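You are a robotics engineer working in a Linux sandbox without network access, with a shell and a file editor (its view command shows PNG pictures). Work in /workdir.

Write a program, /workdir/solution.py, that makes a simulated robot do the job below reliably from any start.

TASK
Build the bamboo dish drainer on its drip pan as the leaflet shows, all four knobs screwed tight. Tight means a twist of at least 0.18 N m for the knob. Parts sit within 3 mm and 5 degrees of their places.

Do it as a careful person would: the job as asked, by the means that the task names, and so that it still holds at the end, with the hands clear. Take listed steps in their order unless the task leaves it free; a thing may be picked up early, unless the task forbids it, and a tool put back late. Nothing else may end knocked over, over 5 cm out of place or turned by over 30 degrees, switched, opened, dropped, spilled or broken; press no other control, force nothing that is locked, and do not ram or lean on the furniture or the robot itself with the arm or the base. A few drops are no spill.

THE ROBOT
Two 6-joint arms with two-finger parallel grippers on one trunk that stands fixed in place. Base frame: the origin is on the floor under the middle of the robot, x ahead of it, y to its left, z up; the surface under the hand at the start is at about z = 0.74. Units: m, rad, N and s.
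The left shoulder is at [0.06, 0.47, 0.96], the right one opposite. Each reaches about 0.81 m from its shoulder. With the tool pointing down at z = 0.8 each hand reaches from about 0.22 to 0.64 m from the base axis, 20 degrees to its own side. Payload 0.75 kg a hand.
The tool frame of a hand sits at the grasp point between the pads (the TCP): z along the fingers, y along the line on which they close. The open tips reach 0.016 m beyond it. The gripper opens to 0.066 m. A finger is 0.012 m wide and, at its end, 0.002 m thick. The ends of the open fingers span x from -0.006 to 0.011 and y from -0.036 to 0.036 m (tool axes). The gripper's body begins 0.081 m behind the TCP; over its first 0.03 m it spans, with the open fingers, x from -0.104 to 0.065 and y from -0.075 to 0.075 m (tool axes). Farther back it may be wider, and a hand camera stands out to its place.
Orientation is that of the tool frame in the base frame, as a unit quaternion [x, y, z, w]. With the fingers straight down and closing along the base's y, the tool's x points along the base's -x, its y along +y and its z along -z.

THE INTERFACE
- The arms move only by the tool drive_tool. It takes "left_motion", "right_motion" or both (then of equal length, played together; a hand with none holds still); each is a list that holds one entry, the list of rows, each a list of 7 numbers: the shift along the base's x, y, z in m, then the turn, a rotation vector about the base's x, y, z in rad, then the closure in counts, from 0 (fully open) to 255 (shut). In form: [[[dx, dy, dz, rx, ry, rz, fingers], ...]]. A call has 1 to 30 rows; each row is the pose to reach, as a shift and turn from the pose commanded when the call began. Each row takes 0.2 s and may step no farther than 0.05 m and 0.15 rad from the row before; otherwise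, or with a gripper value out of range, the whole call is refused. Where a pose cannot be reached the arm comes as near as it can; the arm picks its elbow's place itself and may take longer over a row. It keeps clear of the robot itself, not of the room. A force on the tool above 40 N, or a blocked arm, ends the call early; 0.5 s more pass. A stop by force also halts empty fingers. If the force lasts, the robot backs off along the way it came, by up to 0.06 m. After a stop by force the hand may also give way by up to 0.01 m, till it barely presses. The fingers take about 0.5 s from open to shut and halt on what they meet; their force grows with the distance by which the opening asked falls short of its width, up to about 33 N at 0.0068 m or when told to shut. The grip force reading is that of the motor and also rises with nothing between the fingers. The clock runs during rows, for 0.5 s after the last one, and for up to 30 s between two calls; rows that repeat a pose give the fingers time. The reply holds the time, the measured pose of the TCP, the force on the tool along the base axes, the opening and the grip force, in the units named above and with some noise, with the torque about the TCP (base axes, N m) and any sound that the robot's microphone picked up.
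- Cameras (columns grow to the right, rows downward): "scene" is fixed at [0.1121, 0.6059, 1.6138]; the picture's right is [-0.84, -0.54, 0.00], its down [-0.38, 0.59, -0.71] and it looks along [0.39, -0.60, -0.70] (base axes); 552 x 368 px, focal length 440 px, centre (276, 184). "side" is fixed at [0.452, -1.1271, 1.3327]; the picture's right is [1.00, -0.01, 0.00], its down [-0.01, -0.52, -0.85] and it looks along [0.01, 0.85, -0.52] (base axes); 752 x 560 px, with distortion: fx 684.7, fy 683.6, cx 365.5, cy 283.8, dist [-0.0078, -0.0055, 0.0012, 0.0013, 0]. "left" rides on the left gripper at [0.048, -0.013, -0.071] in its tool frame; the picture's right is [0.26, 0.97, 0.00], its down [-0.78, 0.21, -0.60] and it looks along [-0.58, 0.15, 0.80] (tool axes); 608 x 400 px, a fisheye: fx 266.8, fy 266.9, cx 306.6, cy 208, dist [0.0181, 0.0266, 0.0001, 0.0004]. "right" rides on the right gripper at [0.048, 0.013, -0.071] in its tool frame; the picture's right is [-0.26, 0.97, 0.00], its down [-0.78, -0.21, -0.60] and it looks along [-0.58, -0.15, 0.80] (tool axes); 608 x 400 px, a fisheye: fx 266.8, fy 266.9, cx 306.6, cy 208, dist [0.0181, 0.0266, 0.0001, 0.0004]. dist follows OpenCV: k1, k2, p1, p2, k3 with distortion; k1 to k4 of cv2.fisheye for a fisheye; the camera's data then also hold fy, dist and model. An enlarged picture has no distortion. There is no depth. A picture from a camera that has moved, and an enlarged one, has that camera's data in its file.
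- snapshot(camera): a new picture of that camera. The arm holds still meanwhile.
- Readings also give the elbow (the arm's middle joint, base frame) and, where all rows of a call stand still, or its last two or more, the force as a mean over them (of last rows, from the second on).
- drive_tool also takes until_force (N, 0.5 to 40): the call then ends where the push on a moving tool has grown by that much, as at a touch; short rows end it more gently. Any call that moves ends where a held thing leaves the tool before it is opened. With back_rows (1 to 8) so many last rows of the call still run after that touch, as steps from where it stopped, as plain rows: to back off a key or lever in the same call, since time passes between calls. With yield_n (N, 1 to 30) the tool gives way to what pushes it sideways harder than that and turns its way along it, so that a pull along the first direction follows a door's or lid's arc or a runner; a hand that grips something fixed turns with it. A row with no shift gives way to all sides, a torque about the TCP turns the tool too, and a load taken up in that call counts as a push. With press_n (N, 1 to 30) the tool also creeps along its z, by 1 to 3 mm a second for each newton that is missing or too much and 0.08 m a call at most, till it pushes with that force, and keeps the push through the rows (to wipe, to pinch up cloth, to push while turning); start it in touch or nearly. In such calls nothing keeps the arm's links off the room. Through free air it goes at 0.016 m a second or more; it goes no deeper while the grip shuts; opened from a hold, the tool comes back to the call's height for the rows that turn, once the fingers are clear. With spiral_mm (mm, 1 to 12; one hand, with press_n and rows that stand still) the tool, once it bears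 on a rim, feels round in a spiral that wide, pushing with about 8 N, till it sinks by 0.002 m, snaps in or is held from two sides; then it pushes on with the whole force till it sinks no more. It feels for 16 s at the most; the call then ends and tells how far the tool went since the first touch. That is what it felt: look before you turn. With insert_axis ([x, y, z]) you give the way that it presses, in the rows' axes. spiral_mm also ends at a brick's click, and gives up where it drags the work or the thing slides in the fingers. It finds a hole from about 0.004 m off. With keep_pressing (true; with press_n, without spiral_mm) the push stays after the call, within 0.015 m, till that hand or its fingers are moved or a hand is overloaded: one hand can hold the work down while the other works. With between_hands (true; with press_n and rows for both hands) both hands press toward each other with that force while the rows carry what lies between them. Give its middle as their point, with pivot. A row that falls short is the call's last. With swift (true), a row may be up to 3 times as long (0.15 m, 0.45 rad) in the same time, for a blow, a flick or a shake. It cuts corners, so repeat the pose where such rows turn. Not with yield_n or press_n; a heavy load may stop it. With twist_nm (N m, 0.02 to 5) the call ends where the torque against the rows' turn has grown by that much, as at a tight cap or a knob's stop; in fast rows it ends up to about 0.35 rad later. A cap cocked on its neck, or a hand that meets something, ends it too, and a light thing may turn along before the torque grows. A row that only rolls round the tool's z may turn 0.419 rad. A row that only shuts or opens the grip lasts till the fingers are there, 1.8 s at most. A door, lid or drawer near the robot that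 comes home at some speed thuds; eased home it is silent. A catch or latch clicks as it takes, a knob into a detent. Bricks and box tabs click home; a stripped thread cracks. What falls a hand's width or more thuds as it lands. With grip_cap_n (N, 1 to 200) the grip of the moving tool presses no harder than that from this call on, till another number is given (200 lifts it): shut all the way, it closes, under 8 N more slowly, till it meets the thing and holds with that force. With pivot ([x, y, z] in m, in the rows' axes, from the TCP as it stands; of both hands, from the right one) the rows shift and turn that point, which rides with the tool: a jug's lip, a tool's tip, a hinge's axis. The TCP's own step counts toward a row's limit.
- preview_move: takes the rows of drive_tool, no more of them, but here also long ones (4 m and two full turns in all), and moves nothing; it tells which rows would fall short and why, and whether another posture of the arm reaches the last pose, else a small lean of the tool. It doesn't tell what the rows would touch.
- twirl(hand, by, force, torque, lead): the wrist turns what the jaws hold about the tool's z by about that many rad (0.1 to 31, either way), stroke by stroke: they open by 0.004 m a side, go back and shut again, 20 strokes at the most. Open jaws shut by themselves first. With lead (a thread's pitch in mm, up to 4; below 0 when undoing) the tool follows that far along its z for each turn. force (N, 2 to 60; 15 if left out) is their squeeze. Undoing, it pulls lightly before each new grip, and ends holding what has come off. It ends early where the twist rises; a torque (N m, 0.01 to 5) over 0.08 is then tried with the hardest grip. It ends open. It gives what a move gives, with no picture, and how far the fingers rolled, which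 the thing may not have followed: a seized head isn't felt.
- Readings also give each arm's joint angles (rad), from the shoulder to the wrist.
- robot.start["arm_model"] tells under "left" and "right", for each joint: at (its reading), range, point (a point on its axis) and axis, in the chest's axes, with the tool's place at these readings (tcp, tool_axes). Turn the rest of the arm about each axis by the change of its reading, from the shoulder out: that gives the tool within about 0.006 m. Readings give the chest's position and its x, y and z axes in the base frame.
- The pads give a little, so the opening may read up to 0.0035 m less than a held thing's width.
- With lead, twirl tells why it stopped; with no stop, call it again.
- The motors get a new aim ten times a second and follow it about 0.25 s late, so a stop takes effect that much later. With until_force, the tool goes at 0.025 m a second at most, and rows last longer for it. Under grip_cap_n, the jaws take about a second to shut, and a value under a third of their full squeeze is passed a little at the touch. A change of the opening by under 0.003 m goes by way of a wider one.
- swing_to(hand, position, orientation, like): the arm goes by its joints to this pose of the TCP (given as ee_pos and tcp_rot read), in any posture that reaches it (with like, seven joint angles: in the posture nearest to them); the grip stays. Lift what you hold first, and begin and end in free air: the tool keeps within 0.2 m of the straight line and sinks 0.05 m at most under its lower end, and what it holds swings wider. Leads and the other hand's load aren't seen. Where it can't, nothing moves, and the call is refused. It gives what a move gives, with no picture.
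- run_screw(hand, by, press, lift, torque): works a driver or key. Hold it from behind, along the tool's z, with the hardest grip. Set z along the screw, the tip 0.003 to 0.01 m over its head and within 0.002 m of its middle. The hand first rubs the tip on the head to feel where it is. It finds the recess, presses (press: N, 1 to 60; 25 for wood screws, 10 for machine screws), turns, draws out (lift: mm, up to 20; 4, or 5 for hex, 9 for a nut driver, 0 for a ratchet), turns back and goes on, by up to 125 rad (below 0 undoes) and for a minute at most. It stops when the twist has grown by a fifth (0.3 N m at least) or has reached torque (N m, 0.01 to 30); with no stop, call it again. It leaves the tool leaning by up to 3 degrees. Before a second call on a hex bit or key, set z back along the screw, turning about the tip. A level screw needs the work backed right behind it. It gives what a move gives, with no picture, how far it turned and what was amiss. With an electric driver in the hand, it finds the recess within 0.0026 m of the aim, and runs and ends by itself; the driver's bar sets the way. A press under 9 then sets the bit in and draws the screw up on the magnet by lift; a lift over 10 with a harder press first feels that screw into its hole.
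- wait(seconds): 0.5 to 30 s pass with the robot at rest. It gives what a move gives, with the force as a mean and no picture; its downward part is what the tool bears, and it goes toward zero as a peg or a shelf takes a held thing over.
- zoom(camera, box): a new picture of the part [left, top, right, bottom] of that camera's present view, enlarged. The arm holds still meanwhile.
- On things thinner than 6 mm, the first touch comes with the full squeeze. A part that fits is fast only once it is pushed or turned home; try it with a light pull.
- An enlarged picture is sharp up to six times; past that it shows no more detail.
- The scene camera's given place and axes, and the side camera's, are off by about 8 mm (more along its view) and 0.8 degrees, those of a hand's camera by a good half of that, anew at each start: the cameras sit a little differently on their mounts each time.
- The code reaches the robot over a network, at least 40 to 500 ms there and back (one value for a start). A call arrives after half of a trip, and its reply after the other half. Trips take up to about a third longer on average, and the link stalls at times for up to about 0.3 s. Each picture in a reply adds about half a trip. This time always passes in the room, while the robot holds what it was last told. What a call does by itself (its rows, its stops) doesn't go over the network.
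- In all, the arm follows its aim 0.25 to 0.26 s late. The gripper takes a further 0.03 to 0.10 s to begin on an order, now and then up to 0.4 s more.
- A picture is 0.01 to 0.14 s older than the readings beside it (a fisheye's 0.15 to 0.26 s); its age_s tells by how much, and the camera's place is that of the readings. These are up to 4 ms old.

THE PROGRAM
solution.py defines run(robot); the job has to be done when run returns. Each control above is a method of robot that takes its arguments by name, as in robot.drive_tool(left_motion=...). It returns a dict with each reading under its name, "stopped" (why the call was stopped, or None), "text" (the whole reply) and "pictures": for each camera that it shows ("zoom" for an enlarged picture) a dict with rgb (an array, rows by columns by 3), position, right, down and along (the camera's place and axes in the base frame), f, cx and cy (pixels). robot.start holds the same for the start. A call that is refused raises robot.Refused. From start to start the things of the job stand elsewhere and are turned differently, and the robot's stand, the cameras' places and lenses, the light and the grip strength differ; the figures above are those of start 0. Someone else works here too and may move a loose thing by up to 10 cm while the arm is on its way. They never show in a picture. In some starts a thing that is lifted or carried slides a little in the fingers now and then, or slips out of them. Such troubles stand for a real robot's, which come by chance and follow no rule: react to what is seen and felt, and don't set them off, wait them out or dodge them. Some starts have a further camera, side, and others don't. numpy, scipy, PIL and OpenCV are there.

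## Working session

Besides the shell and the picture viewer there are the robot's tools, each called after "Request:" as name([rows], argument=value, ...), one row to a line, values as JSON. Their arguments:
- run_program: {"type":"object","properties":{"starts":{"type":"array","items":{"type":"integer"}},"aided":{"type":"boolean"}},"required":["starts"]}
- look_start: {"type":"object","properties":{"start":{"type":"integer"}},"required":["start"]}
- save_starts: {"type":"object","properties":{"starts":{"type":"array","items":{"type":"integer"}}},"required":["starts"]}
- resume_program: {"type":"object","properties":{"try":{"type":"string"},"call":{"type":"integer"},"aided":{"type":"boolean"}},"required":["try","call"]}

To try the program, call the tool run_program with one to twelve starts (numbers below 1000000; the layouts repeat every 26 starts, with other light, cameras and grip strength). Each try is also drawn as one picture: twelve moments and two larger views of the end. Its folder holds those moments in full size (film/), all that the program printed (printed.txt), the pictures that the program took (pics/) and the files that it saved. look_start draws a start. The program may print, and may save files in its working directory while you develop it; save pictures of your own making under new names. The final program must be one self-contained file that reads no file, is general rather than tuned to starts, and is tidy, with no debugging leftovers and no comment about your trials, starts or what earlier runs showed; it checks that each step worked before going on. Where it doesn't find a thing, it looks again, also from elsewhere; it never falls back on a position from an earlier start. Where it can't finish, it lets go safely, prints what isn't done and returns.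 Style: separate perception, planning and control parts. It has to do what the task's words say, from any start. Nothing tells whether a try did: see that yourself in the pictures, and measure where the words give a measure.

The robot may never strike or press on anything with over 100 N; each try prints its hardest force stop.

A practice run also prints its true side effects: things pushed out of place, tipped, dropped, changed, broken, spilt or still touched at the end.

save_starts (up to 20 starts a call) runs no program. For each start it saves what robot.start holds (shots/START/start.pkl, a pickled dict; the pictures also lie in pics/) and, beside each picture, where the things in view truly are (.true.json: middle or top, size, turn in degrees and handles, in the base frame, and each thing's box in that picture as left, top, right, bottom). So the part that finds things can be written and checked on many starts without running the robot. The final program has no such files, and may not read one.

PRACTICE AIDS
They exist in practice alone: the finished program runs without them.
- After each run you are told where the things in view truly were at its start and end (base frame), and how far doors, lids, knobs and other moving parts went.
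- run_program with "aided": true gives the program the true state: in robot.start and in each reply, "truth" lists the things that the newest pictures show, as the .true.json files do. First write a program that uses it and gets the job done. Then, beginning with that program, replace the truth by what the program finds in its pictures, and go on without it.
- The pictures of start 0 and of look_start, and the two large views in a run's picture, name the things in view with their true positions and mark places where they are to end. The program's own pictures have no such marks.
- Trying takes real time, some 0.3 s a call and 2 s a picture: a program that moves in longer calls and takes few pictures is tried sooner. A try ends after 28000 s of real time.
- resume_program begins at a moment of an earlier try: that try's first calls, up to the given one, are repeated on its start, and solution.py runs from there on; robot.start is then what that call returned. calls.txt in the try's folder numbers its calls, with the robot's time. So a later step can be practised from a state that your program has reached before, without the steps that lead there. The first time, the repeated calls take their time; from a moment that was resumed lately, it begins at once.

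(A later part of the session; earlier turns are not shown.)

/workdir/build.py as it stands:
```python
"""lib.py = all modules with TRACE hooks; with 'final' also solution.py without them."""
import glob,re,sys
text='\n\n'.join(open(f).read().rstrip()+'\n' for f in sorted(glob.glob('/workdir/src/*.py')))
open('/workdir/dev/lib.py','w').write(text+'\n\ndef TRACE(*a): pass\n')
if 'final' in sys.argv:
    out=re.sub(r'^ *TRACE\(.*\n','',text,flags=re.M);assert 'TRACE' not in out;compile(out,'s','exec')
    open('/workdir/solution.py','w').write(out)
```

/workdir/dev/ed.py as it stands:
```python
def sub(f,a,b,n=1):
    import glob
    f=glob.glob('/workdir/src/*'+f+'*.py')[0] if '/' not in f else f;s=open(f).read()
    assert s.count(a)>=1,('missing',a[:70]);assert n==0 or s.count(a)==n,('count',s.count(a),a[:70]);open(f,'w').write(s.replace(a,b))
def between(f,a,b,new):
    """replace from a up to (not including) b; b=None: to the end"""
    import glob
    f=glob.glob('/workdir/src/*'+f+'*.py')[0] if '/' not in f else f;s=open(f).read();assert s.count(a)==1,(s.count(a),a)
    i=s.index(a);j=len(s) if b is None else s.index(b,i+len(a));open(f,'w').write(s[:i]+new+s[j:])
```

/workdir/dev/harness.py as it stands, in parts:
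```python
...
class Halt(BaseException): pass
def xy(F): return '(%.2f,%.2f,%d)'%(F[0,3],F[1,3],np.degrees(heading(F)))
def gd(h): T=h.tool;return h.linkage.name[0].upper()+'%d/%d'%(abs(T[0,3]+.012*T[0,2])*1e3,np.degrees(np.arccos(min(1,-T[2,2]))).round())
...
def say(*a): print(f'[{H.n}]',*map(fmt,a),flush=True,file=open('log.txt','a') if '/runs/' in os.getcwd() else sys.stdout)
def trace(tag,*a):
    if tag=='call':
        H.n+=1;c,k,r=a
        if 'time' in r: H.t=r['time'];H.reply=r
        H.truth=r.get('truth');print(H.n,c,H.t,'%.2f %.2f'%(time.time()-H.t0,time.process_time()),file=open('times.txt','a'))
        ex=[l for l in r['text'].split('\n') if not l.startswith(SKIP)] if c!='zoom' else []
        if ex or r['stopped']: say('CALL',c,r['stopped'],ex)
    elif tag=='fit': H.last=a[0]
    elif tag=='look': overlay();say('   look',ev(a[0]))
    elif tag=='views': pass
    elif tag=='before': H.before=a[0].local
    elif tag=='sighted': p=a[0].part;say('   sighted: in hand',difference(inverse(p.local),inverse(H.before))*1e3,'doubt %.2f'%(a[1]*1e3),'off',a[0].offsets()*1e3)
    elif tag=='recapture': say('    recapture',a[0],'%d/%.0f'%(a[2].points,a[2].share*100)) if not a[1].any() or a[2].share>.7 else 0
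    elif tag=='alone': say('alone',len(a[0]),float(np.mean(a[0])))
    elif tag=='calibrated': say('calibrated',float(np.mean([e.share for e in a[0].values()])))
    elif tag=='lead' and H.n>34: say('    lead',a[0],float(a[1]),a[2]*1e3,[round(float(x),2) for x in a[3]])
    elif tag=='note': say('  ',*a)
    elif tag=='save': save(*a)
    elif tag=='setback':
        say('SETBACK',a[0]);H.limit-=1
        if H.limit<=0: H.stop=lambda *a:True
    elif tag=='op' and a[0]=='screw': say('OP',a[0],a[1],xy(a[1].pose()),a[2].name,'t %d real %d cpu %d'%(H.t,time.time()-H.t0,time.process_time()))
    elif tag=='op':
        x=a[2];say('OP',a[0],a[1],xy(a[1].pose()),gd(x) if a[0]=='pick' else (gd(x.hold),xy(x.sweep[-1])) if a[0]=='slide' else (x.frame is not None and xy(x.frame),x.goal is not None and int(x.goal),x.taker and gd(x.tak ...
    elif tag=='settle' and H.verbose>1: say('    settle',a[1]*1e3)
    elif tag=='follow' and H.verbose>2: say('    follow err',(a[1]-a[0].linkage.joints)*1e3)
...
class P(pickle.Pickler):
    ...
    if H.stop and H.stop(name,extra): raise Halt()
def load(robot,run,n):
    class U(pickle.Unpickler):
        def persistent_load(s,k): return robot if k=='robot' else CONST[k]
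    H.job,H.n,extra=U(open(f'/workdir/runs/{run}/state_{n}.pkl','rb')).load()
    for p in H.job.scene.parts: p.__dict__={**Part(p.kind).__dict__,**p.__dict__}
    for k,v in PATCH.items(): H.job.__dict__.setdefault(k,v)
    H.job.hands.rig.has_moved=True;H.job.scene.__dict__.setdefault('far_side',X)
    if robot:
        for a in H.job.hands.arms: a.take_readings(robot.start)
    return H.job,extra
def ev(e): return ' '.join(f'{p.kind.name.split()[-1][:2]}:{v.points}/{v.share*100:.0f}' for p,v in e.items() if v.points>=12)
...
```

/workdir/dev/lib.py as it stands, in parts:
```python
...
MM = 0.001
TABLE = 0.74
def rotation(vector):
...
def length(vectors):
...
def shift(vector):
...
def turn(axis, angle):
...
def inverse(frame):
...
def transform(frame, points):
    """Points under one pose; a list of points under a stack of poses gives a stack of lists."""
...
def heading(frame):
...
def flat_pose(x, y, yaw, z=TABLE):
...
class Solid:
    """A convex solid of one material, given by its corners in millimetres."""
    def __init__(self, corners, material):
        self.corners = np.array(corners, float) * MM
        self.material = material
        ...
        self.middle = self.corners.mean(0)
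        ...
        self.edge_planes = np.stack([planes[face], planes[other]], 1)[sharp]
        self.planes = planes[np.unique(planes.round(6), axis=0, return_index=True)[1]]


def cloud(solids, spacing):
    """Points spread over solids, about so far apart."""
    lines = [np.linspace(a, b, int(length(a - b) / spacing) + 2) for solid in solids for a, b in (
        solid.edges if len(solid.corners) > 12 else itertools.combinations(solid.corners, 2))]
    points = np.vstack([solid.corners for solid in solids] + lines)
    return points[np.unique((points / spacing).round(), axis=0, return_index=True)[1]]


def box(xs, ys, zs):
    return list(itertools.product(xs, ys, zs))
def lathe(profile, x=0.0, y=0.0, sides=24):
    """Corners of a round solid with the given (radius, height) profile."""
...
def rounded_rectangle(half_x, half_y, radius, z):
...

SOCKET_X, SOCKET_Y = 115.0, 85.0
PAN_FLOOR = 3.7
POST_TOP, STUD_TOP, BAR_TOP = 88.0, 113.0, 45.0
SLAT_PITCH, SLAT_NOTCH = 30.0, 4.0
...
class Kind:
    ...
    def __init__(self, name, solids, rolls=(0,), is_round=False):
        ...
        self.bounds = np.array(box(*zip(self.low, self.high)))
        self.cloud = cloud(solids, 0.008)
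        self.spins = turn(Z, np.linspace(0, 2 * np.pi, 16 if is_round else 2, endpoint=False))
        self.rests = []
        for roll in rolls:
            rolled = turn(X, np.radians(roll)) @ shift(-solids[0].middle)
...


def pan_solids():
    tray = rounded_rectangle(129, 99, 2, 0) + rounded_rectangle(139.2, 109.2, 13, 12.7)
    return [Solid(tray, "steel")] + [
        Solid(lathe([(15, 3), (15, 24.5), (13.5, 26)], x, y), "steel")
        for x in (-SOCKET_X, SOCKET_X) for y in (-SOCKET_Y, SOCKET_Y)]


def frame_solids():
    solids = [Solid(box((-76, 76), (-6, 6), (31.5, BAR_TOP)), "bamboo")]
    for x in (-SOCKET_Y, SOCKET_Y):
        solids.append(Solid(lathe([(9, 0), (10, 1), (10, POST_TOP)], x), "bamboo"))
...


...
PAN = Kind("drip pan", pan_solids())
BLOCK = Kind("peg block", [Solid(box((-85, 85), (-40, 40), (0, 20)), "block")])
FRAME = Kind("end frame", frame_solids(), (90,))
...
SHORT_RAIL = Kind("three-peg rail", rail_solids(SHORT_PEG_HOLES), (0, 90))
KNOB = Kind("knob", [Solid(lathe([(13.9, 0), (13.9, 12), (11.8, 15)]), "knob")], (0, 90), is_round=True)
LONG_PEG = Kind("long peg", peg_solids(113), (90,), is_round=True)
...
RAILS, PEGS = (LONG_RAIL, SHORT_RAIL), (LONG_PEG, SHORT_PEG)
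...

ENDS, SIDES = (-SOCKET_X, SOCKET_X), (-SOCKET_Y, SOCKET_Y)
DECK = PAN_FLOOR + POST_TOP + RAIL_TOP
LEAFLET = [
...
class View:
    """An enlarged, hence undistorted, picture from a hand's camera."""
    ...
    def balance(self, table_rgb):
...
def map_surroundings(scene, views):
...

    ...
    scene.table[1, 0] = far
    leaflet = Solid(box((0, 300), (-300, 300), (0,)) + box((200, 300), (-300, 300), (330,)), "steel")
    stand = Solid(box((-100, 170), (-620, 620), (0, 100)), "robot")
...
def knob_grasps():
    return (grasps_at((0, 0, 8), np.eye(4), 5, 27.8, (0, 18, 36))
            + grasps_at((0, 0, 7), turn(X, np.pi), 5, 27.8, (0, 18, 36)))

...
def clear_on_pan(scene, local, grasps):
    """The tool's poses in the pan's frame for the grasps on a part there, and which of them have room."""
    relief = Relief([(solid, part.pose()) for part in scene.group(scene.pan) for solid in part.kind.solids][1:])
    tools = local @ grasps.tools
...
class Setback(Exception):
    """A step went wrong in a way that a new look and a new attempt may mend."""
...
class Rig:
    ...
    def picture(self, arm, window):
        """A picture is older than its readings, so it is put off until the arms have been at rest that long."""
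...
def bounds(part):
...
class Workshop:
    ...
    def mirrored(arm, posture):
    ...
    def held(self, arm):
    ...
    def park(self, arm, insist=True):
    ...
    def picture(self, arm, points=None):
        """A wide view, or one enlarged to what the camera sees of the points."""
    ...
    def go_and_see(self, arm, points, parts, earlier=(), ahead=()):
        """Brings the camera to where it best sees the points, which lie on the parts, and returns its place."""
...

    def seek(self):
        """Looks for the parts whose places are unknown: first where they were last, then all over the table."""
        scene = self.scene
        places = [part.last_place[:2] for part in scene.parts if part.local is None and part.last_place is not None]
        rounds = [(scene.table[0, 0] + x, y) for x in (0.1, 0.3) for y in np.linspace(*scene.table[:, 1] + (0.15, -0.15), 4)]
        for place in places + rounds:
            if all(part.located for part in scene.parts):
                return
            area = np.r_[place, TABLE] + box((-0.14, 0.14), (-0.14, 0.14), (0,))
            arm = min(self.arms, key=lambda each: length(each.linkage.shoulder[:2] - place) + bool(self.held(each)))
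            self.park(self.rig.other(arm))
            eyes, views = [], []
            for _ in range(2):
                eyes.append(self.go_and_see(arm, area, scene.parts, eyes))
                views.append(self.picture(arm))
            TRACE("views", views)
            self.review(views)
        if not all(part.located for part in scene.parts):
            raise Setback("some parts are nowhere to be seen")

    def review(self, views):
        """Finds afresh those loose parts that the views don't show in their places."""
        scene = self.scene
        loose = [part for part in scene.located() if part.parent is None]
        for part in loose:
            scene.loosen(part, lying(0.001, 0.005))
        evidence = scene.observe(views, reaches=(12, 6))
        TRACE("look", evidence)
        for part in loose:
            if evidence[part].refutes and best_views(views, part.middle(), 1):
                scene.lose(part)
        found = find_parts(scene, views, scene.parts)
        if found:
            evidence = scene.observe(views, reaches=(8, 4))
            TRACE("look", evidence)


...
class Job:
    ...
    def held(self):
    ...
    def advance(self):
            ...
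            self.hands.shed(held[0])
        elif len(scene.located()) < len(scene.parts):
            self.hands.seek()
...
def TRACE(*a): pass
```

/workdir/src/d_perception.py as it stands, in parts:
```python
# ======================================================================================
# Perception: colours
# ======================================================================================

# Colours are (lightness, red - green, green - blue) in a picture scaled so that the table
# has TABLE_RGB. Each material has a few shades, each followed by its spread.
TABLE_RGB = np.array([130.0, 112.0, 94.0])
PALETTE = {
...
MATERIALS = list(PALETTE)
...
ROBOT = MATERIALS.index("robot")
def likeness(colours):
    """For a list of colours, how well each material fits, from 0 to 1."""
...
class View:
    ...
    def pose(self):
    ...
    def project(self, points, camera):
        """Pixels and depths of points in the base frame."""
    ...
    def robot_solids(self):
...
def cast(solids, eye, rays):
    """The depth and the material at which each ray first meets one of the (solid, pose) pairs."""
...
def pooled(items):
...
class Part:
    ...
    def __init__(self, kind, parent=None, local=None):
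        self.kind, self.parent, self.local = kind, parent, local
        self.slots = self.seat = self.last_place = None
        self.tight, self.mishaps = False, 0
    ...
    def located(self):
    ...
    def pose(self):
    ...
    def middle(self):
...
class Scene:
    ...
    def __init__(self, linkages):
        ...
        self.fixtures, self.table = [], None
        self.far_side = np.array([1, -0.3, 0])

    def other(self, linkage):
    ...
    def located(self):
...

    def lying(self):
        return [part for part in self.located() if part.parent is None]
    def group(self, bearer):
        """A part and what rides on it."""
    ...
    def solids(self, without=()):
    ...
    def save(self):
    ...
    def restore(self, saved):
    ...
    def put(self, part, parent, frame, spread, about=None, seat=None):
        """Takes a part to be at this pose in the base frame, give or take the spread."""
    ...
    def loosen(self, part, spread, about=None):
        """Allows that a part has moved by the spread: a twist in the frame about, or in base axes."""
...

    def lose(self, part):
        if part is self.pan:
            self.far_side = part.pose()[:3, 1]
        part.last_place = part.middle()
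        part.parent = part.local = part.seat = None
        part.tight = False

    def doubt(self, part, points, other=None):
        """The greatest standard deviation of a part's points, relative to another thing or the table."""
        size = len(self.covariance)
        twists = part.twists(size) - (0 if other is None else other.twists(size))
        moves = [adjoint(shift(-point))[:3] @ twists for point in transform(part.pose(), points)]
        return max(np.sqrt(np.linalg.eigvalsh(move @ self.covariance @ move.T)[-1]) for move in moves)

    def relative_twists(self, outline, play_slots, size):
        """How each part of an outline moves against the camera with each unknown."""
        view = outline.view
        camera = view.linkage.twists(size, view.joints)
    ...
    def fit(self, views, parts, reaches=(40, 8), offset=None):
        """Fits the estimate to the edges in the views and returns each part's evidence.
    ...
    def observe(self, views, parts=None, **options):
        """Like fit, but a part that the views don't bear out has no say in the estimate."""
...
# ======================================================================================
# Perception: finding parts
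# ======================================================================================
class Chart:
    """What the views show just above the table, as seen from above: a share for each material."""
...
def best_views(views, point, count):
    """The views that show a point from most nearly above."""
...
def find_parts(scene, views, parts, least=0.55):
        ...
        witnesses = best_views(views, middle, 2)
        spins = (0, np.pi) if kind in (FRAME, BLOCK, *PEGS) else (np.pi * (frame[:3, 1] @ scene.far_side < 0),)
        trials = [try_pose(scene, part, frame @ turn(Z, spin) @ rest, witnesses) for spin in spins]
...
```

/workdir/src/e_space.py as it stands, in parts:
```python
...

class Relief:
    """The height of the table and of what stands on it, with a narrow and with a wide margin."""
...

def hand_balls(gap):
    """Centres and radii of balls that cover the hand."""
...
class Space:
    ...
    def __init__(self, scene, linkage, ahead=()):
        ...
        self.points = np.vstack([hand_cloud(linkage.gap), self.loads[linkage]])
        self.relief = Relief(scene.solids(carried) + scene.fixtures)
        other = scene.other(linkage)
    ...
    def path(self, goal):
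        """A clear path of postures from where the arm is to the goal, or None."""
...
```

View /workdir/pics/m1.png

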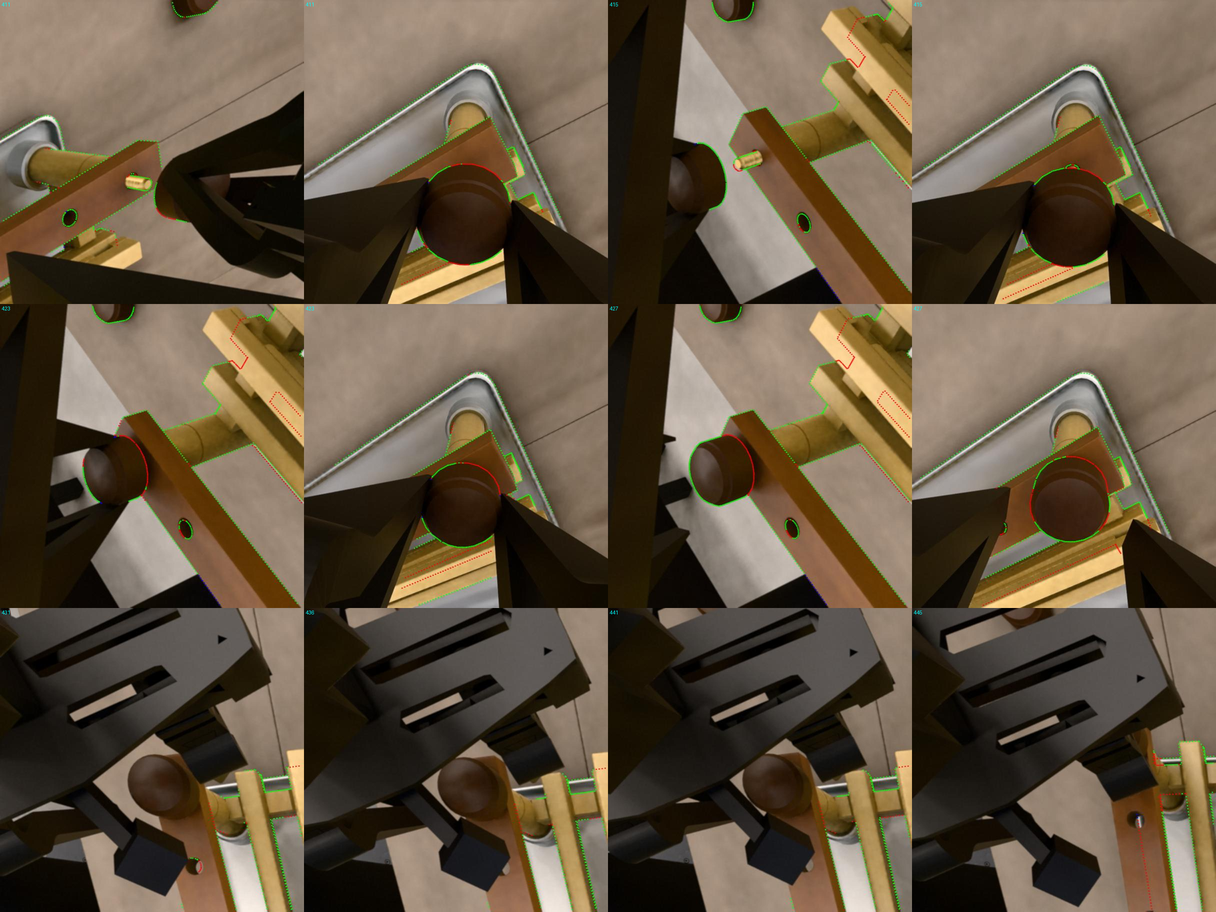

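```bash
cd /workdir && cat > /tmp/e3.py <<'E'
import sys; sys.path.insert(0,'/workdir/dev')
from ed import *
# hollow pan, samples
between('b_','def pan_solids','def frame_solids','''def pan_solids():
    """The floor, four walls and four sockets."""
    tray = np.array(rounded_rectangle(129, 99, 2, 0) + rounded_rectangle(139.2, 109.2, 13, 12.7))
    shapes = [box((-127, 127), (-97, 97), (0, PAN_FLOOR))]
    shapes += [tray[tray[:, axis] * side > 0] for axis in (0, 1) for side in (-1, 1)]
    shapes += [lathe([(15, 3), (15, 24.5), (13.5, 26)], x, y) for x in ENDS for y in SIDES]
    return [Solid(corners, "steel") for corners in shapes]


''')
sub('b_','''ENDS, SIDES = (-SOCKET_X, SOCKET_X), (-SOCKET_Y, SOCKET_Y)
''','')
sub('b_','''SOCKET_X, SOCKET_Y = 115.0, 85.0
''','''SOCKET_X, SOCKET_Y = 115.0, 85.0
ENDS, SIDES = (-SOCKET_X, SOCKET_X), (-SOCKET_Y, SOCKET_Y)
''')
sub('b_','    for x in (-SOCKET_Y, SOCKET_Y):','    for x in SIDES:')
sub('b_','''        self.cloud = cloud(solids, 0.008)
''','''        self.cloud = cloud(solids, 0.008)
        points = self.low + (self.high - self.low) * scattered(3000)
        self.samples = points[np.any([solid.contains(points) for solid in solids], 0)][:48]
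''')
sub('b_','"knob")], (0, 90), is_round','"knob")], (0, 90, 180), is_round')
sub('a_','''return_index=True)[1]]


def cloud''','''return_index=True)[1]]

    def contains(self, points):
        return (points @ self.planes[:, :3].T + self.planes[:, 3] < 0).all(1)


def scattered(count):
    """Points spread evenly through the unit cube."""
    return (0.5 + np.outer(np.arange(count), 1.2207440846 ** -np.arange(1.0, 4))) % 1


def cloud''')
sub('f_','for solid in part.kind.solids][1:])','for solid in part.kind.solids][5:])')
sub('f_','''np.eye(4), 5, 27.8, (0, 18, 36))''','''np.eye(4), 5, 27.8, (0, 18, 36, 45))''')
sub('f_','''turn(X, np.pi), 5, 27.8, (0, 18, 36))''','''turn(X, np.pi), 5, 27.8, (0, 18, 36, 45))''')
# move Relief into perception
s=open('/workdir/src/e_space.py').read();i=s.index('class Relief');j=s.index('def hand_balls');relief=s[i:j]
open('/workdir/src/e_space.py','w').write(s[:i]+s[j:])
sub('e_','scene.solids(carried) + scene.fixtures)','scene.solids(carried) + scene.fixtures + scene.unknown_ground())')
between('d_','    def lose(self, part):','    def doubt','''    def lose(self, part):
        """Notes that a part, with what rides on it, is now somewhere near its last pose."""
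        part.last_pose = part.pose()
        part.parent = part.local = part.seat = None
        part.tight = False

    def unknown_ground(self):
        """Solids that cover where a lost pan or block, and what rides on it, may now be."""
        result = []
        for bearer in (self.pan, self.block):
            if bearer.local is None and bearer.last_pose is not None:
                tops = [transform(part.local, part.kind.bounds)[:, 2].max() for part in self.group(bearer)[1:]]
                radius, top = length(bearer.kind.high) / MM + 100, max(tops + [bearer.kind.high[2]]) / MM
                result.append((Solid(lathe([(radius, 0), (radius, top)]), "table"), bearer.last_pose))
        return result

''')
sub('d_','self.seat = self.last_place = None','self.seat = self.last_pose = None')
sub('d_','''        self.far_side = np.array([1, -0.3, 0])
''','')
sub('d_','''(0, np.pi) if kind in (FRAME, BLOCK, *PEGS) else (np.pi * (frame[:3, 1] @ scene.far_side < 0),)''','''(0, np.pi) if kind in (FRAME, BLOCK) else (np.pi * (frame[:3, 1] @ FAR_SIDE < 0),)''')
sub('b_','''DECK = PAN_FLOOR''','''# The pan is the same both ways round. Its y axis, and so the side of the long pegs, is taken to point this way.
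FAR_SIDE = np.array([1, -0.3, 0])
DECK = PAN_FLOOR''')
sub('d_','# Perception: finding parts','# Perception: the first map of the table')
open('/workdir/src/d_perception.py','a').write('''

# ======================================================================================
# Perception: finding what was moved or dropped
# ======================================================================================

'''+relief+'''class Clues:
    """For each material, where a view shows more of it (+1) or less of it (-1) than of what is known to be there."""

    STEP = 4

    def __init__(self, view, scene):
        self.view, self.camera = view, view.pose()
        eye, shape = self.camera[:3, 3], tuple(view.size[::-1] // self.STEP)
        rays = view.rays((np.indices(shape)[::-1].reshape(2, -1).T + 0.5) * self.STEP - 0.5, self.camera)
        depths, expected = cast(scene.solids() + view.robot_solids(), eye, rays)
        fits = likeness(cv2.resize(view.colours, shape[::-1], interpolation=cv2.INTER_AREA).reshape(-1, 3))
        known = np.maximum(fits[np.arange(len(fits)), expected], fits[:, 0])[:, None]
        ground = eye + rays * (TABLE - eye[2]) / np.minimum(rays[:, 2:], -1e-6)
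        on_top = ((ground[:, :2] > scene.table[0]) & (ground[:, :2] < scene.table[1] + (0.2, 0))).all(1)
        telling = (on_top | np.isfinite(depths)) & (expected != ROBOT) & (fits.argmax(1) != ROBOT)
        gains = (fits - known) / (fits.max(1, keepdims=True) + 1e-3) * telling[:, None]
        self.gains = np.pad(gains.reshape(shape + (-1,)).astype(np.float32), ((0, 1), (0, 1), (0, 0)))
        self.depths = np.pad(depths.reshape(shape), (0, 1))

    def support(self, points, materials, blur):
        """The mean gain at points of these materials, for each of a stack of point lists."""
        pixels, depths = self.view.project(points, self.camera)
        cells = np.where(self.view.contains(pixels)[..., None], (pixels + 0.5) // self.STEP, -1).astype(int)
        rows, columns = cells[..., 1], cells[..., 0]
        gains = cv2.GaussianBlur(self.gains, (0, 0), blur)[rows, columns, materials]
        return (gains * (depths < self.depths[rows, columns] + 0.008)).mean(-1)


def draped(relief, kind, rest, places):
    """The poses of a part that has come down at these level places, sloping so that its middle lies lowest."""
    points = transform(rest, kind.samples)
    lifts = relief.layers[(0, *Chart.cells(transform(places, points)))] - np.float32(TABLE)
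    raised = np.flatnonzero(lifts.max(1) > 0.002)
    steps = [0.7 * np.linspace(-1, 1, count) * abs(np.linspace(-1, 1, count)) if extent > 0.05 else [0]
             for extent, count in zip(np.ptp(points, axis=0), (17, 9 if kind is FRAME else 17))]
    slopes = np.array(list(itertools.product(*steps)))
    heights = np.array([(lifts[raised] - np.float32(points[:, :2] @ slope)).max(1) for slope in slopes])
    along, across = np.arctan(slopes[heights.argmin(0)]).T
    frames = places @ rest
    frames[raised] = places[raised] @ pose(rotation(np.c_[across, -along, 0 * along]), np.outer(heights.min(0), Z)) @ rest
    return frames


def freedom(kind, rest, frame):
    """How far a guessed pose may be off: in the table's plane, or in all ways where the part rests on something else."""
    radius = length(kind.high - kind.middle)
    if transform(frame, kind.middle)[2] < transform(rest, kind.middle)[2] + TABLE + 0.002:
        return lying(0.004, 0.005 / radius)
    return np.repeat((0.004, 0.005 / radius), 3)


def leads(scene, part, rest, clues, place):
    """The (support, pose, freedom) of the poses near a place that the clues speak for most."""
    kind, riders = part.kind, scene.group(part)[1:]
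    pieces = [(kind, kind.samples)] + [(each.kind, transform(each.local, each.kind.samples[:12])) for each in riders]
    points = np.vstack([some for _, some in pieces])
    materials = np.concatenate([[MATERIALS.index(each.material)] * len(some) for each, some in pieces])

    def support(frames, blur, stride=1):
        return np.mean([clue.support(transform(frames, points[::stride]), materials[::stride], blur) for clue in clues], 0)

    is_bearer = kind in (PAN, BLOCK)
    yaw, span = (heading(part.last_pose), 2.4) if kind is PAN else (0, 2 * np.pi)
    places = flat_pose(*((scattered(30000) - 0.5) * (0.36, 0.36, span) + (*place, yaw)).T)
    frames = places @ rest if is_bearer else draped(Relief(scene.solids()), kind, rest, places)
    scores, chance, result = support(frames, 1.5, 2), np.random.default_rng(0), []
    while len(result) < 5 and scores.max() > 0.02:
        frame = frames[scores.argmax()]
        scores[abs(transform(frames, kind.bounds[::7]) - transform(frame, kind.bounds[::7])).max((1, 2)) < 0.03] = 0
        spread = freedom(kind, rest, frame)
        for size, blur in ((3, 1.5), (2, 1.2), (1, 0.8), (0.5, 0.6)):
            steps, about = chance.normal(0, size, (300, 6)) * spread, shift(transform(frame, kind.middle))
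            steps[0] = 0
            trials = about @ pose(rotation(steps[:, 3:]), steps[:, :3]) @ inverse(about) @ frame
            gains = support(trials, blur)
            frame = trials[gains.argmax()]
        result.append((gains.max(), frame, spread))
    return result


def hunt(scene, views, place):
    """Looks near a place for one of the lost parts, in any pose that it can have come to rest in; returns it or None."""
    missing = list({part.kind: part for part in scene.parts if part.local is None}.values())
    clues, best = [Clues(view, scene) for view in views], (0, None)
    for part in [part for part in missing if part.kind in (PAN, BLOCK)] or missing:
        for rest in part.kind.rests:
            for gain, frame, spread in sorted(leads(scene, part, rest, clues, place), key=lambda lead: -lead[0])[:3]:
                saved = scene.save()
                scene.put(part, None, frame, spread)
                evidence = pooled(scene.fit(views, scene.group(part), (14, 6, 4)).values())
                TRACE("hunt", part, gain, evidence)
                if evidence.points >= 24 and evidence.share > 0.6 and gain > 0.1 and evidence.share + gain > best[0]:
                    best = evidence.share + gain, part, part.pose(), spread
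                scene.restore(saved)
    if best[1]:
        scene.put(best[1], None, *best[2:])
    return best[1]
''')
between('h_','    def seek(self):',None,'''    def seek(self):
        """Looks for the parts whose places are unknown: first where they were last, then all over the table."""
        scene = self.scene
        places = [part.last_pose[:2, 3] for part in scene.missing() if part.last_pose is not None]
        rounds = [np.array([scene.table[0, 0] + x, y]) for x in (0.13, 0.36)
                  for y in np.linspace(*scene.table[:, 1] + (0.14, -0.14), 5)]
        rounds.sort(key=lambda place: length(place - places[0]) if places else place[1])
        for place, count in [(place, 4) for place in places] + [(place, 2) for place in rounds]:
            area = np.r_[place, TABLE] + box((-0.14, 0.14), (-0.14, 0.14), (0,))
            arm = min(self.arms, key=lambda each: length(each.linkage.shoulder[:2] - place) + bool(self.held(each)))
            self.park(self.rig.other(arm))
            eyes, views = [], []
            for _ in range(count):
                eyes.append(self.go_and_see(arm, area, scene.parts, eyes))
                views.append(self.picture(arm))
                if len(views) > 1:
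                    self.review(views, place)
                if not scene.missing():
                    return
        raise Setback("some parts are nowhere to be seen")

    def review(self, views, place):
        """Finds afresh those loose parts that the views don't show in their places."""
        scene = self.scene
        TRACE("views", views, place)
        for part in scene.lying():
            scene.loosen(part, lying(0.001, 0.005))
        evidence = scene.observe(views, reaches=(12, 6))
        TRACE("look", evidence)
        for part in scene.lying():
            if pooled([evidence[each] for each in scene.group(part)]).refutes and best_views(views, part.middle(), 1):
                scene.lose(part)
        while scene.missing() and hunt(scene, views, place):
            evidence = scene.observe(views, reaches=(8, 4))
            TRACE("look", evidence)
''')
sub('d_','''    def lying(self):''','''    def missing(self):
        return [part for part in self.parts if part.local is None]

    def lying(self):''')
sub('d_','for part in scene.parts if part.local is None}.values())','for part in scene.missing()}.values())')
sub('j_','elif len(scene.located()) < len(scene.parts):','elif scene.missing():')
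H='/workdir/dev/harness.py'
sub(H,"    elif tag=='views': pass\n","""    elif tag=='views':
        if '/runs/' in os.getcwd(): P(open(f'views_{H.n}.pkl','wb')).dump((H.job,H.n,a))
    elif tag=='hunt':
        if a[2].share>.45 or H.verbose>1: say('    hunt',a[0],'%.2f %d/%.0f'%(a[1],a[2].points,a[2].share*100),a[0].middle()*1e3,int(np.degrees(heading(a[0].pose()))),a[0].pose()[2,:3])
""")
sub(H,"def load(robot,run,n):","def load(robot,run,n,kind='state'):")
sub(H,"{run}/state_{n}.pkl","{run}/{kind}_{n}.pkl")
sub(H,";H.job.scene.__dict__.setdefault('far_side',X)","")
sub(H,"def xy(F): return","def xy(F): return 'lost' if F is None else")
E
python3 /tmp/e3.py && python3 build.py && ls runs/028_start2/pics | head -70 | tr '\n' ' '; ls runs/028_start2/*.pkl; grep -n zoom runs/028_start2/calls.txt | sed -n '15,40p' | cut -c1-100
```

```text
461_zoom.json 461_zoom.png 462_zoom.json 462_zoom.png 465_zoom.json 465_zoom.png 466_zoom.json 466_zoom.png 473_zoom.json 473_zoom.png 474_zoom.json 474_zoom.png 477_zoom.json 477_zoom.png 478_zoom.json 478_zoom.png 483_zoom.json 483_zoom.png 488_zoom.json 488_zoom.png 493_zoom.json 493_zoom.png 498_zoom.json 498_zoom.png 507_zoom.json 507_zoom.png 508_zoom.json 508_zoom.png 510_zoom.json 510_zoom.png 511_zoom.json 511_zoom.png 513_zoom.json 513_zoom.png 514_zoom.json 514_zoom.png 518_zoom.json 518_zoom.png 520_zoom.json 520_zoom.png 522_zoom.json 522_zoom.png 524_zoom.json 524_zoom.png 526_zoom.json 526_zoom.png 528_zoom.json 528_zoom.png 531_zoom.json 531_zoom.png 533_zoom.json 533_zoom.png 537_zoom.json 537_zoom.png 539_zoom.json 539_zoom.png 542_zoom.json 542_zoom.png 544_zoom.json 544_zoom.png 546_zoom.json 546_zoom.png 548_zoom.json 548_zoom.png 551_zoom.json 551_zoom.png 553_zoom.json 553_zoom.png 555_zoom.json 555_zoom.png runs/028_start2/state_407.pkl
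runs/028_start2/state_415.pkl
runs/028_start2/state_427.pkl
runs/028_start2/state_461.pkl
runs/028_start2/state_502.pkl
runs/028_start2/state_542.pkl
runs/028_start2/state_582.pkl
32:32 55.9 s zoom
34:34 60.9 s zoom
36:36 74.4 s zoom
43:43 87.5 s zoom
44:44 88.0 s zoom
47:47 92.6 s zoom
48:48 93.1 s zoom
57:57 102.2 s zoom
58:58 102.7 s zoom
60:60 104.6 s zoom
61:61 105.1 s zoom
65:65 114.6 s zoom
72:72 130.8 s zoom
73:73 131.3 s zoom
76:76 135.9 s zoom
77:77 136.4 s zoom
86:86 145.7 s zoom
87:87 146.2 s zoom
89:89 148.1 s zoom
90:90 148.6 s zoom
94:94 161.9 s zoom
102:102 181.2 s zoom
103:103 181.7 s zoom
106:106 185.9 s zoom
107:107 186.4 s zoom
114:114 193.3 s zoom
```

```bash
cd /workdir && cat mont.py; python3 mont.py pics/m1.png 9 0.27 runs/028_start2/pics/*_zoom.png; cat runs/028_start2/pics/555_zoom.json
```

```text
import sys
from PIL import Image, ImageDraw
def montage(ims, cols, out, scale=1.0, labels=None):
    ims=[Image.open(i).convert('RGB') if isinstance(i,str) else (i if isinstance(i,Image.Image) else Image.fromarray(i)) for i in ims]
    w=max(i.width for i in ims); h=max(i.height for i in ims)
    rows=(len(ims)+cols-1)//cols
    m=Image.new('RGB',(w*cols,h*rows))
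    for k,i in enumerate(ims):
        m.paste(i,((k%cols)*w,(k//cols)*h))
        if labels: ImageDraw.Draw(m).text(((k%cols)*w+3,(k//cols)*h+3),str(labels[k]),fill=(0,255,255))
    if scale!=1: m=m.resize((int(m.width*scale),int(m.height*scale)),Image.LANCZOS)
    m.save(out)
if __name__=='__main__':
    import os
    montage(sys.argv[4:],int(sys.argv[2]),sys.argv[1],float(sys.argv[3]),[os.path.basename(a) for a in sys.argv[4:]])
{"position": [0.3815, 0.4964, 0.9312], "right": [-0.2055, 0.8196, -0.5348], "down": [0.8673, 0.4057, 0.2885], "along": [0.4534, -0.4046, -0.7942], "f": 280.0, "cx": 307.4, "cy": 321.4, "age_s": 0.226}
```

View /workdir/pics/m1.png

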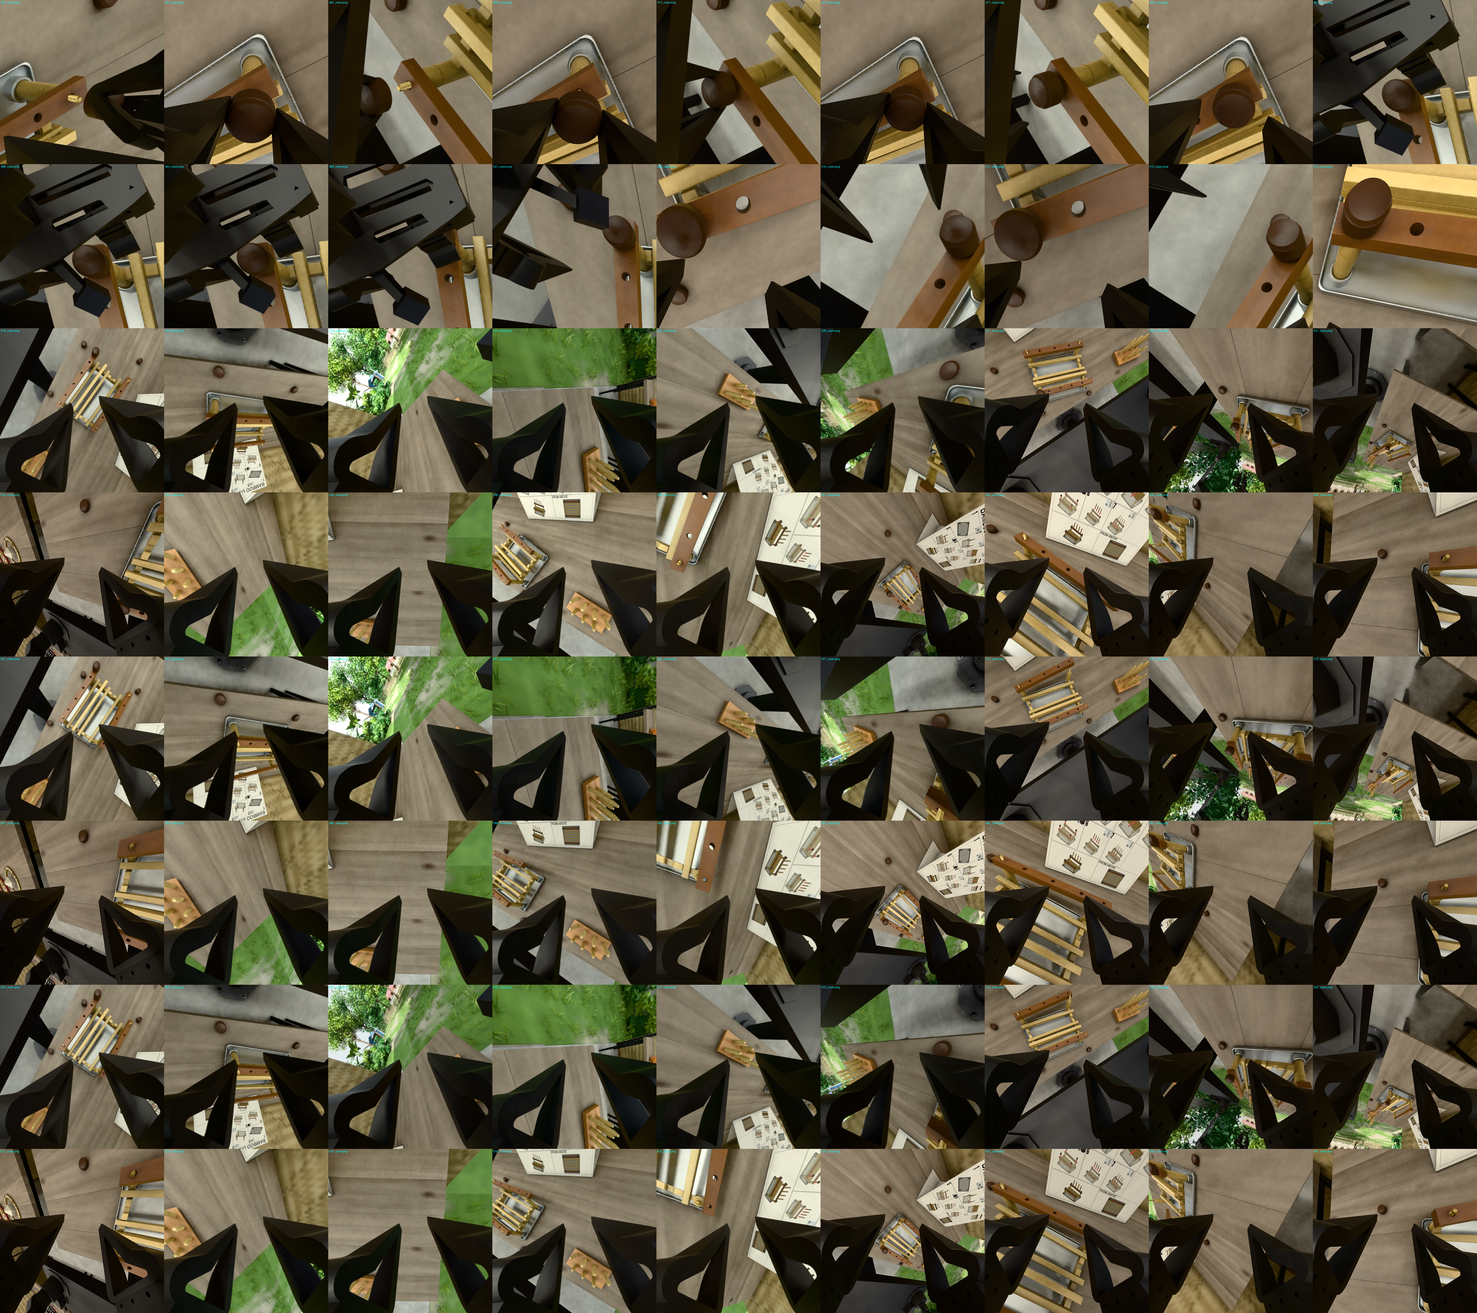

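```bash
cd /workdir && for k in 478 483 488 493 498; do cut -c1-150 runs/028_start2/pics/${k}_zoom.json; echo; done; sed -n '441,446p' runs/028_start2/calls.txt | cut -c1-200; cat > dev/h1.py <<'E'
from harness import *
import harness
def relink(job):
    for p in job.scene.parts:
        if p.local is None and p.last_pose is None: p.last_pose=None
def views_of(job,run,names):
    V=[]
    for n in names:
        f=f'/workdir/runs/{run}/pics/{n}_zoom.png';p=json.load(open(f[:-3]+'json'));p['rgb']=np.array(Image.open(f).convert('RGB'));V.append(p)
    return V
job,_=load(None,'028_start2',427);S=job.scene;h=job.hands
F=sorted(int(f.split('/')[-1][:3]) for f in glob.glob('/workdir/runs/028_start2/pics/*_zoom.png'))
def mk(idx,arm):
    for a in h.arms: a.linkage.joints=h.mirrored(a,h.PARKED)
    V=[View(p,arm.linkage,h.rig.other(arm).linkage) for p in views_of(job,'028_start2',[F[i] for i in idx])]
    for v in V: v.balance(h.table_rgb[arm])
    return V
H.verbose=2
print(xy(S.pan.pose()))
sv=S.save()
for idx in ((18,19),(18,24),(54,60)):
    S.restore(sv);S.lose(S.pan);V=mk(idx,h.arms[0]);t=time.time();p=hunt(S,V,S.pan.last_pose[:2,3]);print(idx,p,time.time()-t)
    if p:
        e=S.observe(V,reaches=(8,4));print(ev(e))
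        bad=min((q for q in S.parts if q.kind is SLAT),key=lambda q:e[q].share);S.lose(bad);t=time.time();print(hunt(S,V,bad.last_pose[:2,3]),time.time()-t)
E
cd dev && timeout 300 python3 h1.py
```

```text
{"position": [0.3175, 0.0493, 0.9629], "right": [0.455, 0.8892, 0.0478], "down": [0.6614, -0.3734, 0.6504], "along": [0.5962, -0.2644, -0.7581], "f": 

{"position": [0.4766, -0.0391, 1.1576], "right": [0.9823, -0.1295, 0.1351], "down": [-0.1489, -0.9782, 0.1449], "along": [0.1134, -0.1625, -0.9802], "

{"position": [0.4755, -0.0401, 1.1618], "right": [0.9816, -0.1297, 0.1401], "down": [-0.1494, -0.9788, 0.1402], "along": [0.1189, -0.1585, -0.9802], "

{"position": [0.4747, -0.0408, 1.1648], "right": [0.9811, -0.1298, 0.1436], "down": [-0.1498, -0.9792, 0.1375], "along": [0.1228, -0.1565, -0.98], "f"

{"position": [0.4742, -0.0412, 1.1666], "right": [0.9808, -0.13, 0.1454], "down": [-0.1499, -0.9793, 0.1358], "along": [0.1248, -0.155, -0.98], "f": 1

441 744.5 s zoom
442 746.1 s drive_tool
443 751.4 s drive_tool
444 756.0 s drive_tool
445 756.6 s zoom
446 760.0 s drive_tool
(0.45,-0.08,91)
[427]     hunt drip pan 0.30 1009/80 [458.6 -49.3 753.1] 80 [0.0 -0.0 1.0]
[427]     hunt drip pan 0.30 995/79 [458.1 -49.7 753.4] 80 [-0.0 0.0 1.0]
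[427]     hunt drip pan 0.30 1004/79 [458.3 -49.7 753.2] 80 [0.0 -0.0 1.0]
(18, 19) drip pan 2.8045244216918945
pa:67/81 ra:175/83 ra:129/80 fr:65/76 fr:75/93 sl:123/87 sl:133/96 sl:60/76 sl:76/95 sl:74/0 kn:17/100 kn:43/100 kn:28/92 kn:62/100
[427]     hunt slat 0.36 1/100 [691.4 -44.3 799.3] 11 [-0.3 -0.2 0.9]
[427]     hunt slat 0.35 11/38 [670.1 -49.1 810.1] -170 [0.4 0.2 0.9]
[427]     hunt slat 0.35 11/51 [671.2 -39.1 803.9] -176 [0.4 -0.1 0.9]
[427]     hunt slat 0.39 9/30 [661.1 -44.6 809.6] -172 [0.4 0.9 0.2]
[427]     hunt slat 0.38 10/49 [669.3 -41.8 806.7] -176 [0.4 0.9 0.1]
[427]     hunt slat 0.38 10/16 [667.5 -45.4 807.5] 8 [-0.4 0.9 0.1]
[427]     hunt slat 0.37 7/54 [704.5 -38.4 791.8] 9 [-0.3 0.0 -0.9]
[427]     hunt slat 0.35 11/18 [670.3 -43.8 807.3] 10 [-0.4 0.2 -0.9]
[427]     hunt slat 0.35 3/67 [679.1 -47.1 801.8] -170 [0.3 0.3 -0.9]
None 2.971233606338501
[427]     hunt drip pan 0.11 1390/40 [456.7 -47.9 752.1] 80 [0.0 0.0 1.0]
[427]     hunt drip pan 0.11 1309/17 [431.8 -134.2 752.6] 74 [-0.0 0.0 1.0]
[427]     hunt drip pan 0.10 1301/17 [431.5 -135.2 752.6] 74 [-0.0 0.0 1.0]
(18, 24) None 3.026041030883789
[427]     hunt drip pan 0.20 1398/42 [444.2 8.9 752.5] 82 [0.0 0.0 1.0]
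[427]     hunt drip pan 0.12 1412/19 [429.3 -111.5 752.4] 83 [0.0 0.0 1.0]
(54, 60) None 2.0072243213653564
```

```bash
cd /workdir && cat > /tmp/e4.py <<'E'
import sys; sys.path.insert(0,'/workdir/dev')
from ed import *
sub('d_','cast(scene.solids() + view.robot_solids(), eye, rays)','cast(scene.solids() + scene.fixtures + view.robot_solids(), eye, rays)')
sub('d_','(-300, 300), (330,)), "steel")','(-300, 300), (330,)), "robot")')
sub('/workdir/dev/h1.py','((18,19),(18,24),(54,60))','((18,19),(36,37),(54,55))')
sub('/workdir/dev/h1.py','H.verbose=2','H.verbose=2;S.fixtures[0][0].material="robot"')
E
python3 /tmp/e4.py; python3 build.py; cd dev && timeout 300 python3 h1.py
```

```text
(0.45,-0.08,91)
[427]     hunt drip pan 0.30 990/80 [457.9 -49.4 753.0] 80 [-0.0 0.0 1.0]
[427]     hunt drip pan 0.29 1009/80 [458.6 -49.3 752.8] 80 [0.0 -0.0 1.0]
[427]     hunt drip pan 0.29 995/79 [458.1 -49.7 753.4] 80 [-0.0 0.0 1.0]
(18, 19) drip pan 3.80019474029541
pa:68/84 ra:176/85 ra:127/80 fr:65/73 fr:75/93 sl:125/87 sl:126/95 sl:60/83 sl:77/94 sl:79/0 kn:17/100 kn:43/100 kn:28/92 kn:62/100
None 1.4513461589813232
[427]     hunt drip pan 0.34 1113/65 [441.6 8.5 752.6] 82 [-0.0 -0.0 1.0]
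[427]     hunt drip pan 0.33 1117/65 [441.7 8.6 753.0] 82 [0.0 -0.0 1.0]
[427]     hunt drip pan 0.33 1113/66 [441.9 8.1 752.8] 82 [-0.0 -0.0 1.0]
(36, 37) drip pan 2.487131357192993
pa:83/99 ra:162/81 ra:156/5 fr:53/56 fr:95/77 sl:148/82 sl:134/93 sl:74/76 sl:117/66 sl:66/0 kn:17/100 kn:42/100 kn:21/76 kn:62/100
[427]     hunt slat 0.08 12/65 [570.8 -110.4 796.9] 9 [-0.6 0.2 0.7]
[427]     hunt slat 0.06 17/48 [580.4 -97.4 788.6] -162 [0.7 -0.1 0.7]
[427]     hunt slat 0.08 17/27 [548.3 -116.4 828.9] 8 [-0.7 0.7 0.0]
[427]     hunt slat 0.07 18/75 [555.2 -103.0 798.0] -163 [0.7 0.7 0.2]
[427]     hunt slat 0.06 24/58 [579.1 -118.3 817.9] 3 [-0.5 0.8 -0.1]
[427]     hunt slat 0.05 26/69 [587.3 -102.4 818.5] 11 [-0.4 0.3 -0.8]
[427]     hunt slat 0.04 29/36 [609.0 -106.9 802.8] 8 [-0.4 -0.2 -0.9]
[427]     hunt slat 0.04 32/50 [579.8 -52.1 834.4] 38 [-0.4 -0.1 -0.9]
None 2.4425225257873535
[427]     hunt drip pan 0.35 1091/66 [442.1 8.5 752.6] 82 [-0.0 -0.0 1.0]
[427]     hunt drip pan 0.35 1084/66 [441.9 8.5 752.9] 82 [-0.0 -0.0 1.0]
[427]     hunt drip pan 0.35 1096/66 [441.7 8.7 753.1] 82 [0.0 0.0 1.0]
(54, 55) drip pan 2.8722712993621826
pa:82/100 ra:162/75 ra:152/10 fr:52/55 fr:94/77 sl:144/82 sl:131/91 sl:66/73 sl:116/67 sl:65/0 kn:17/100 kn:44/100 kn:23/83 kn:63/100
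[427]     hunt slat 0.11 23/46 [558.0 -110.6 813.0] 12 [-0.8 0.1 0.6]
[427]     hunt slat 0.10 18/80 [562.0 -115.2 808.9] 8 [-0.7 -0.2 0.7]
[427]     hunt slat 0.07 20/27 [593.8 -108.5 787.7] -172 [0.6 -0.1 0.8]
[427]     hunt slat 0.09 21/55 [566.6 -113.9 791.5] -172 [0.8 0.6 0.1]
[427]     hunt slat 0.08 13/75 [564.4 -105.8 799.9] 12 [-0.7 0.7 0.2]
[427]     hunt slat 0.07 14/37 [578.5 -121.9 801.7] 0 [-0.6 0.8 0.1]
[427]     hunt slat 0.06 23/61 [591.9 -84.6 804.5] 21 [-0.5 -0.3 -0.8]
[427]     hunt slat 0.06 23/57 [587.1 -71.5 805.7] 28 [-0.5 -0.2 -0.8]
[427]     hunt slat 0.06 23/43 [582.7 -64.9 813.9] 32 [-0.5 -0.1 -0.9]
None 3.09820556640625
```

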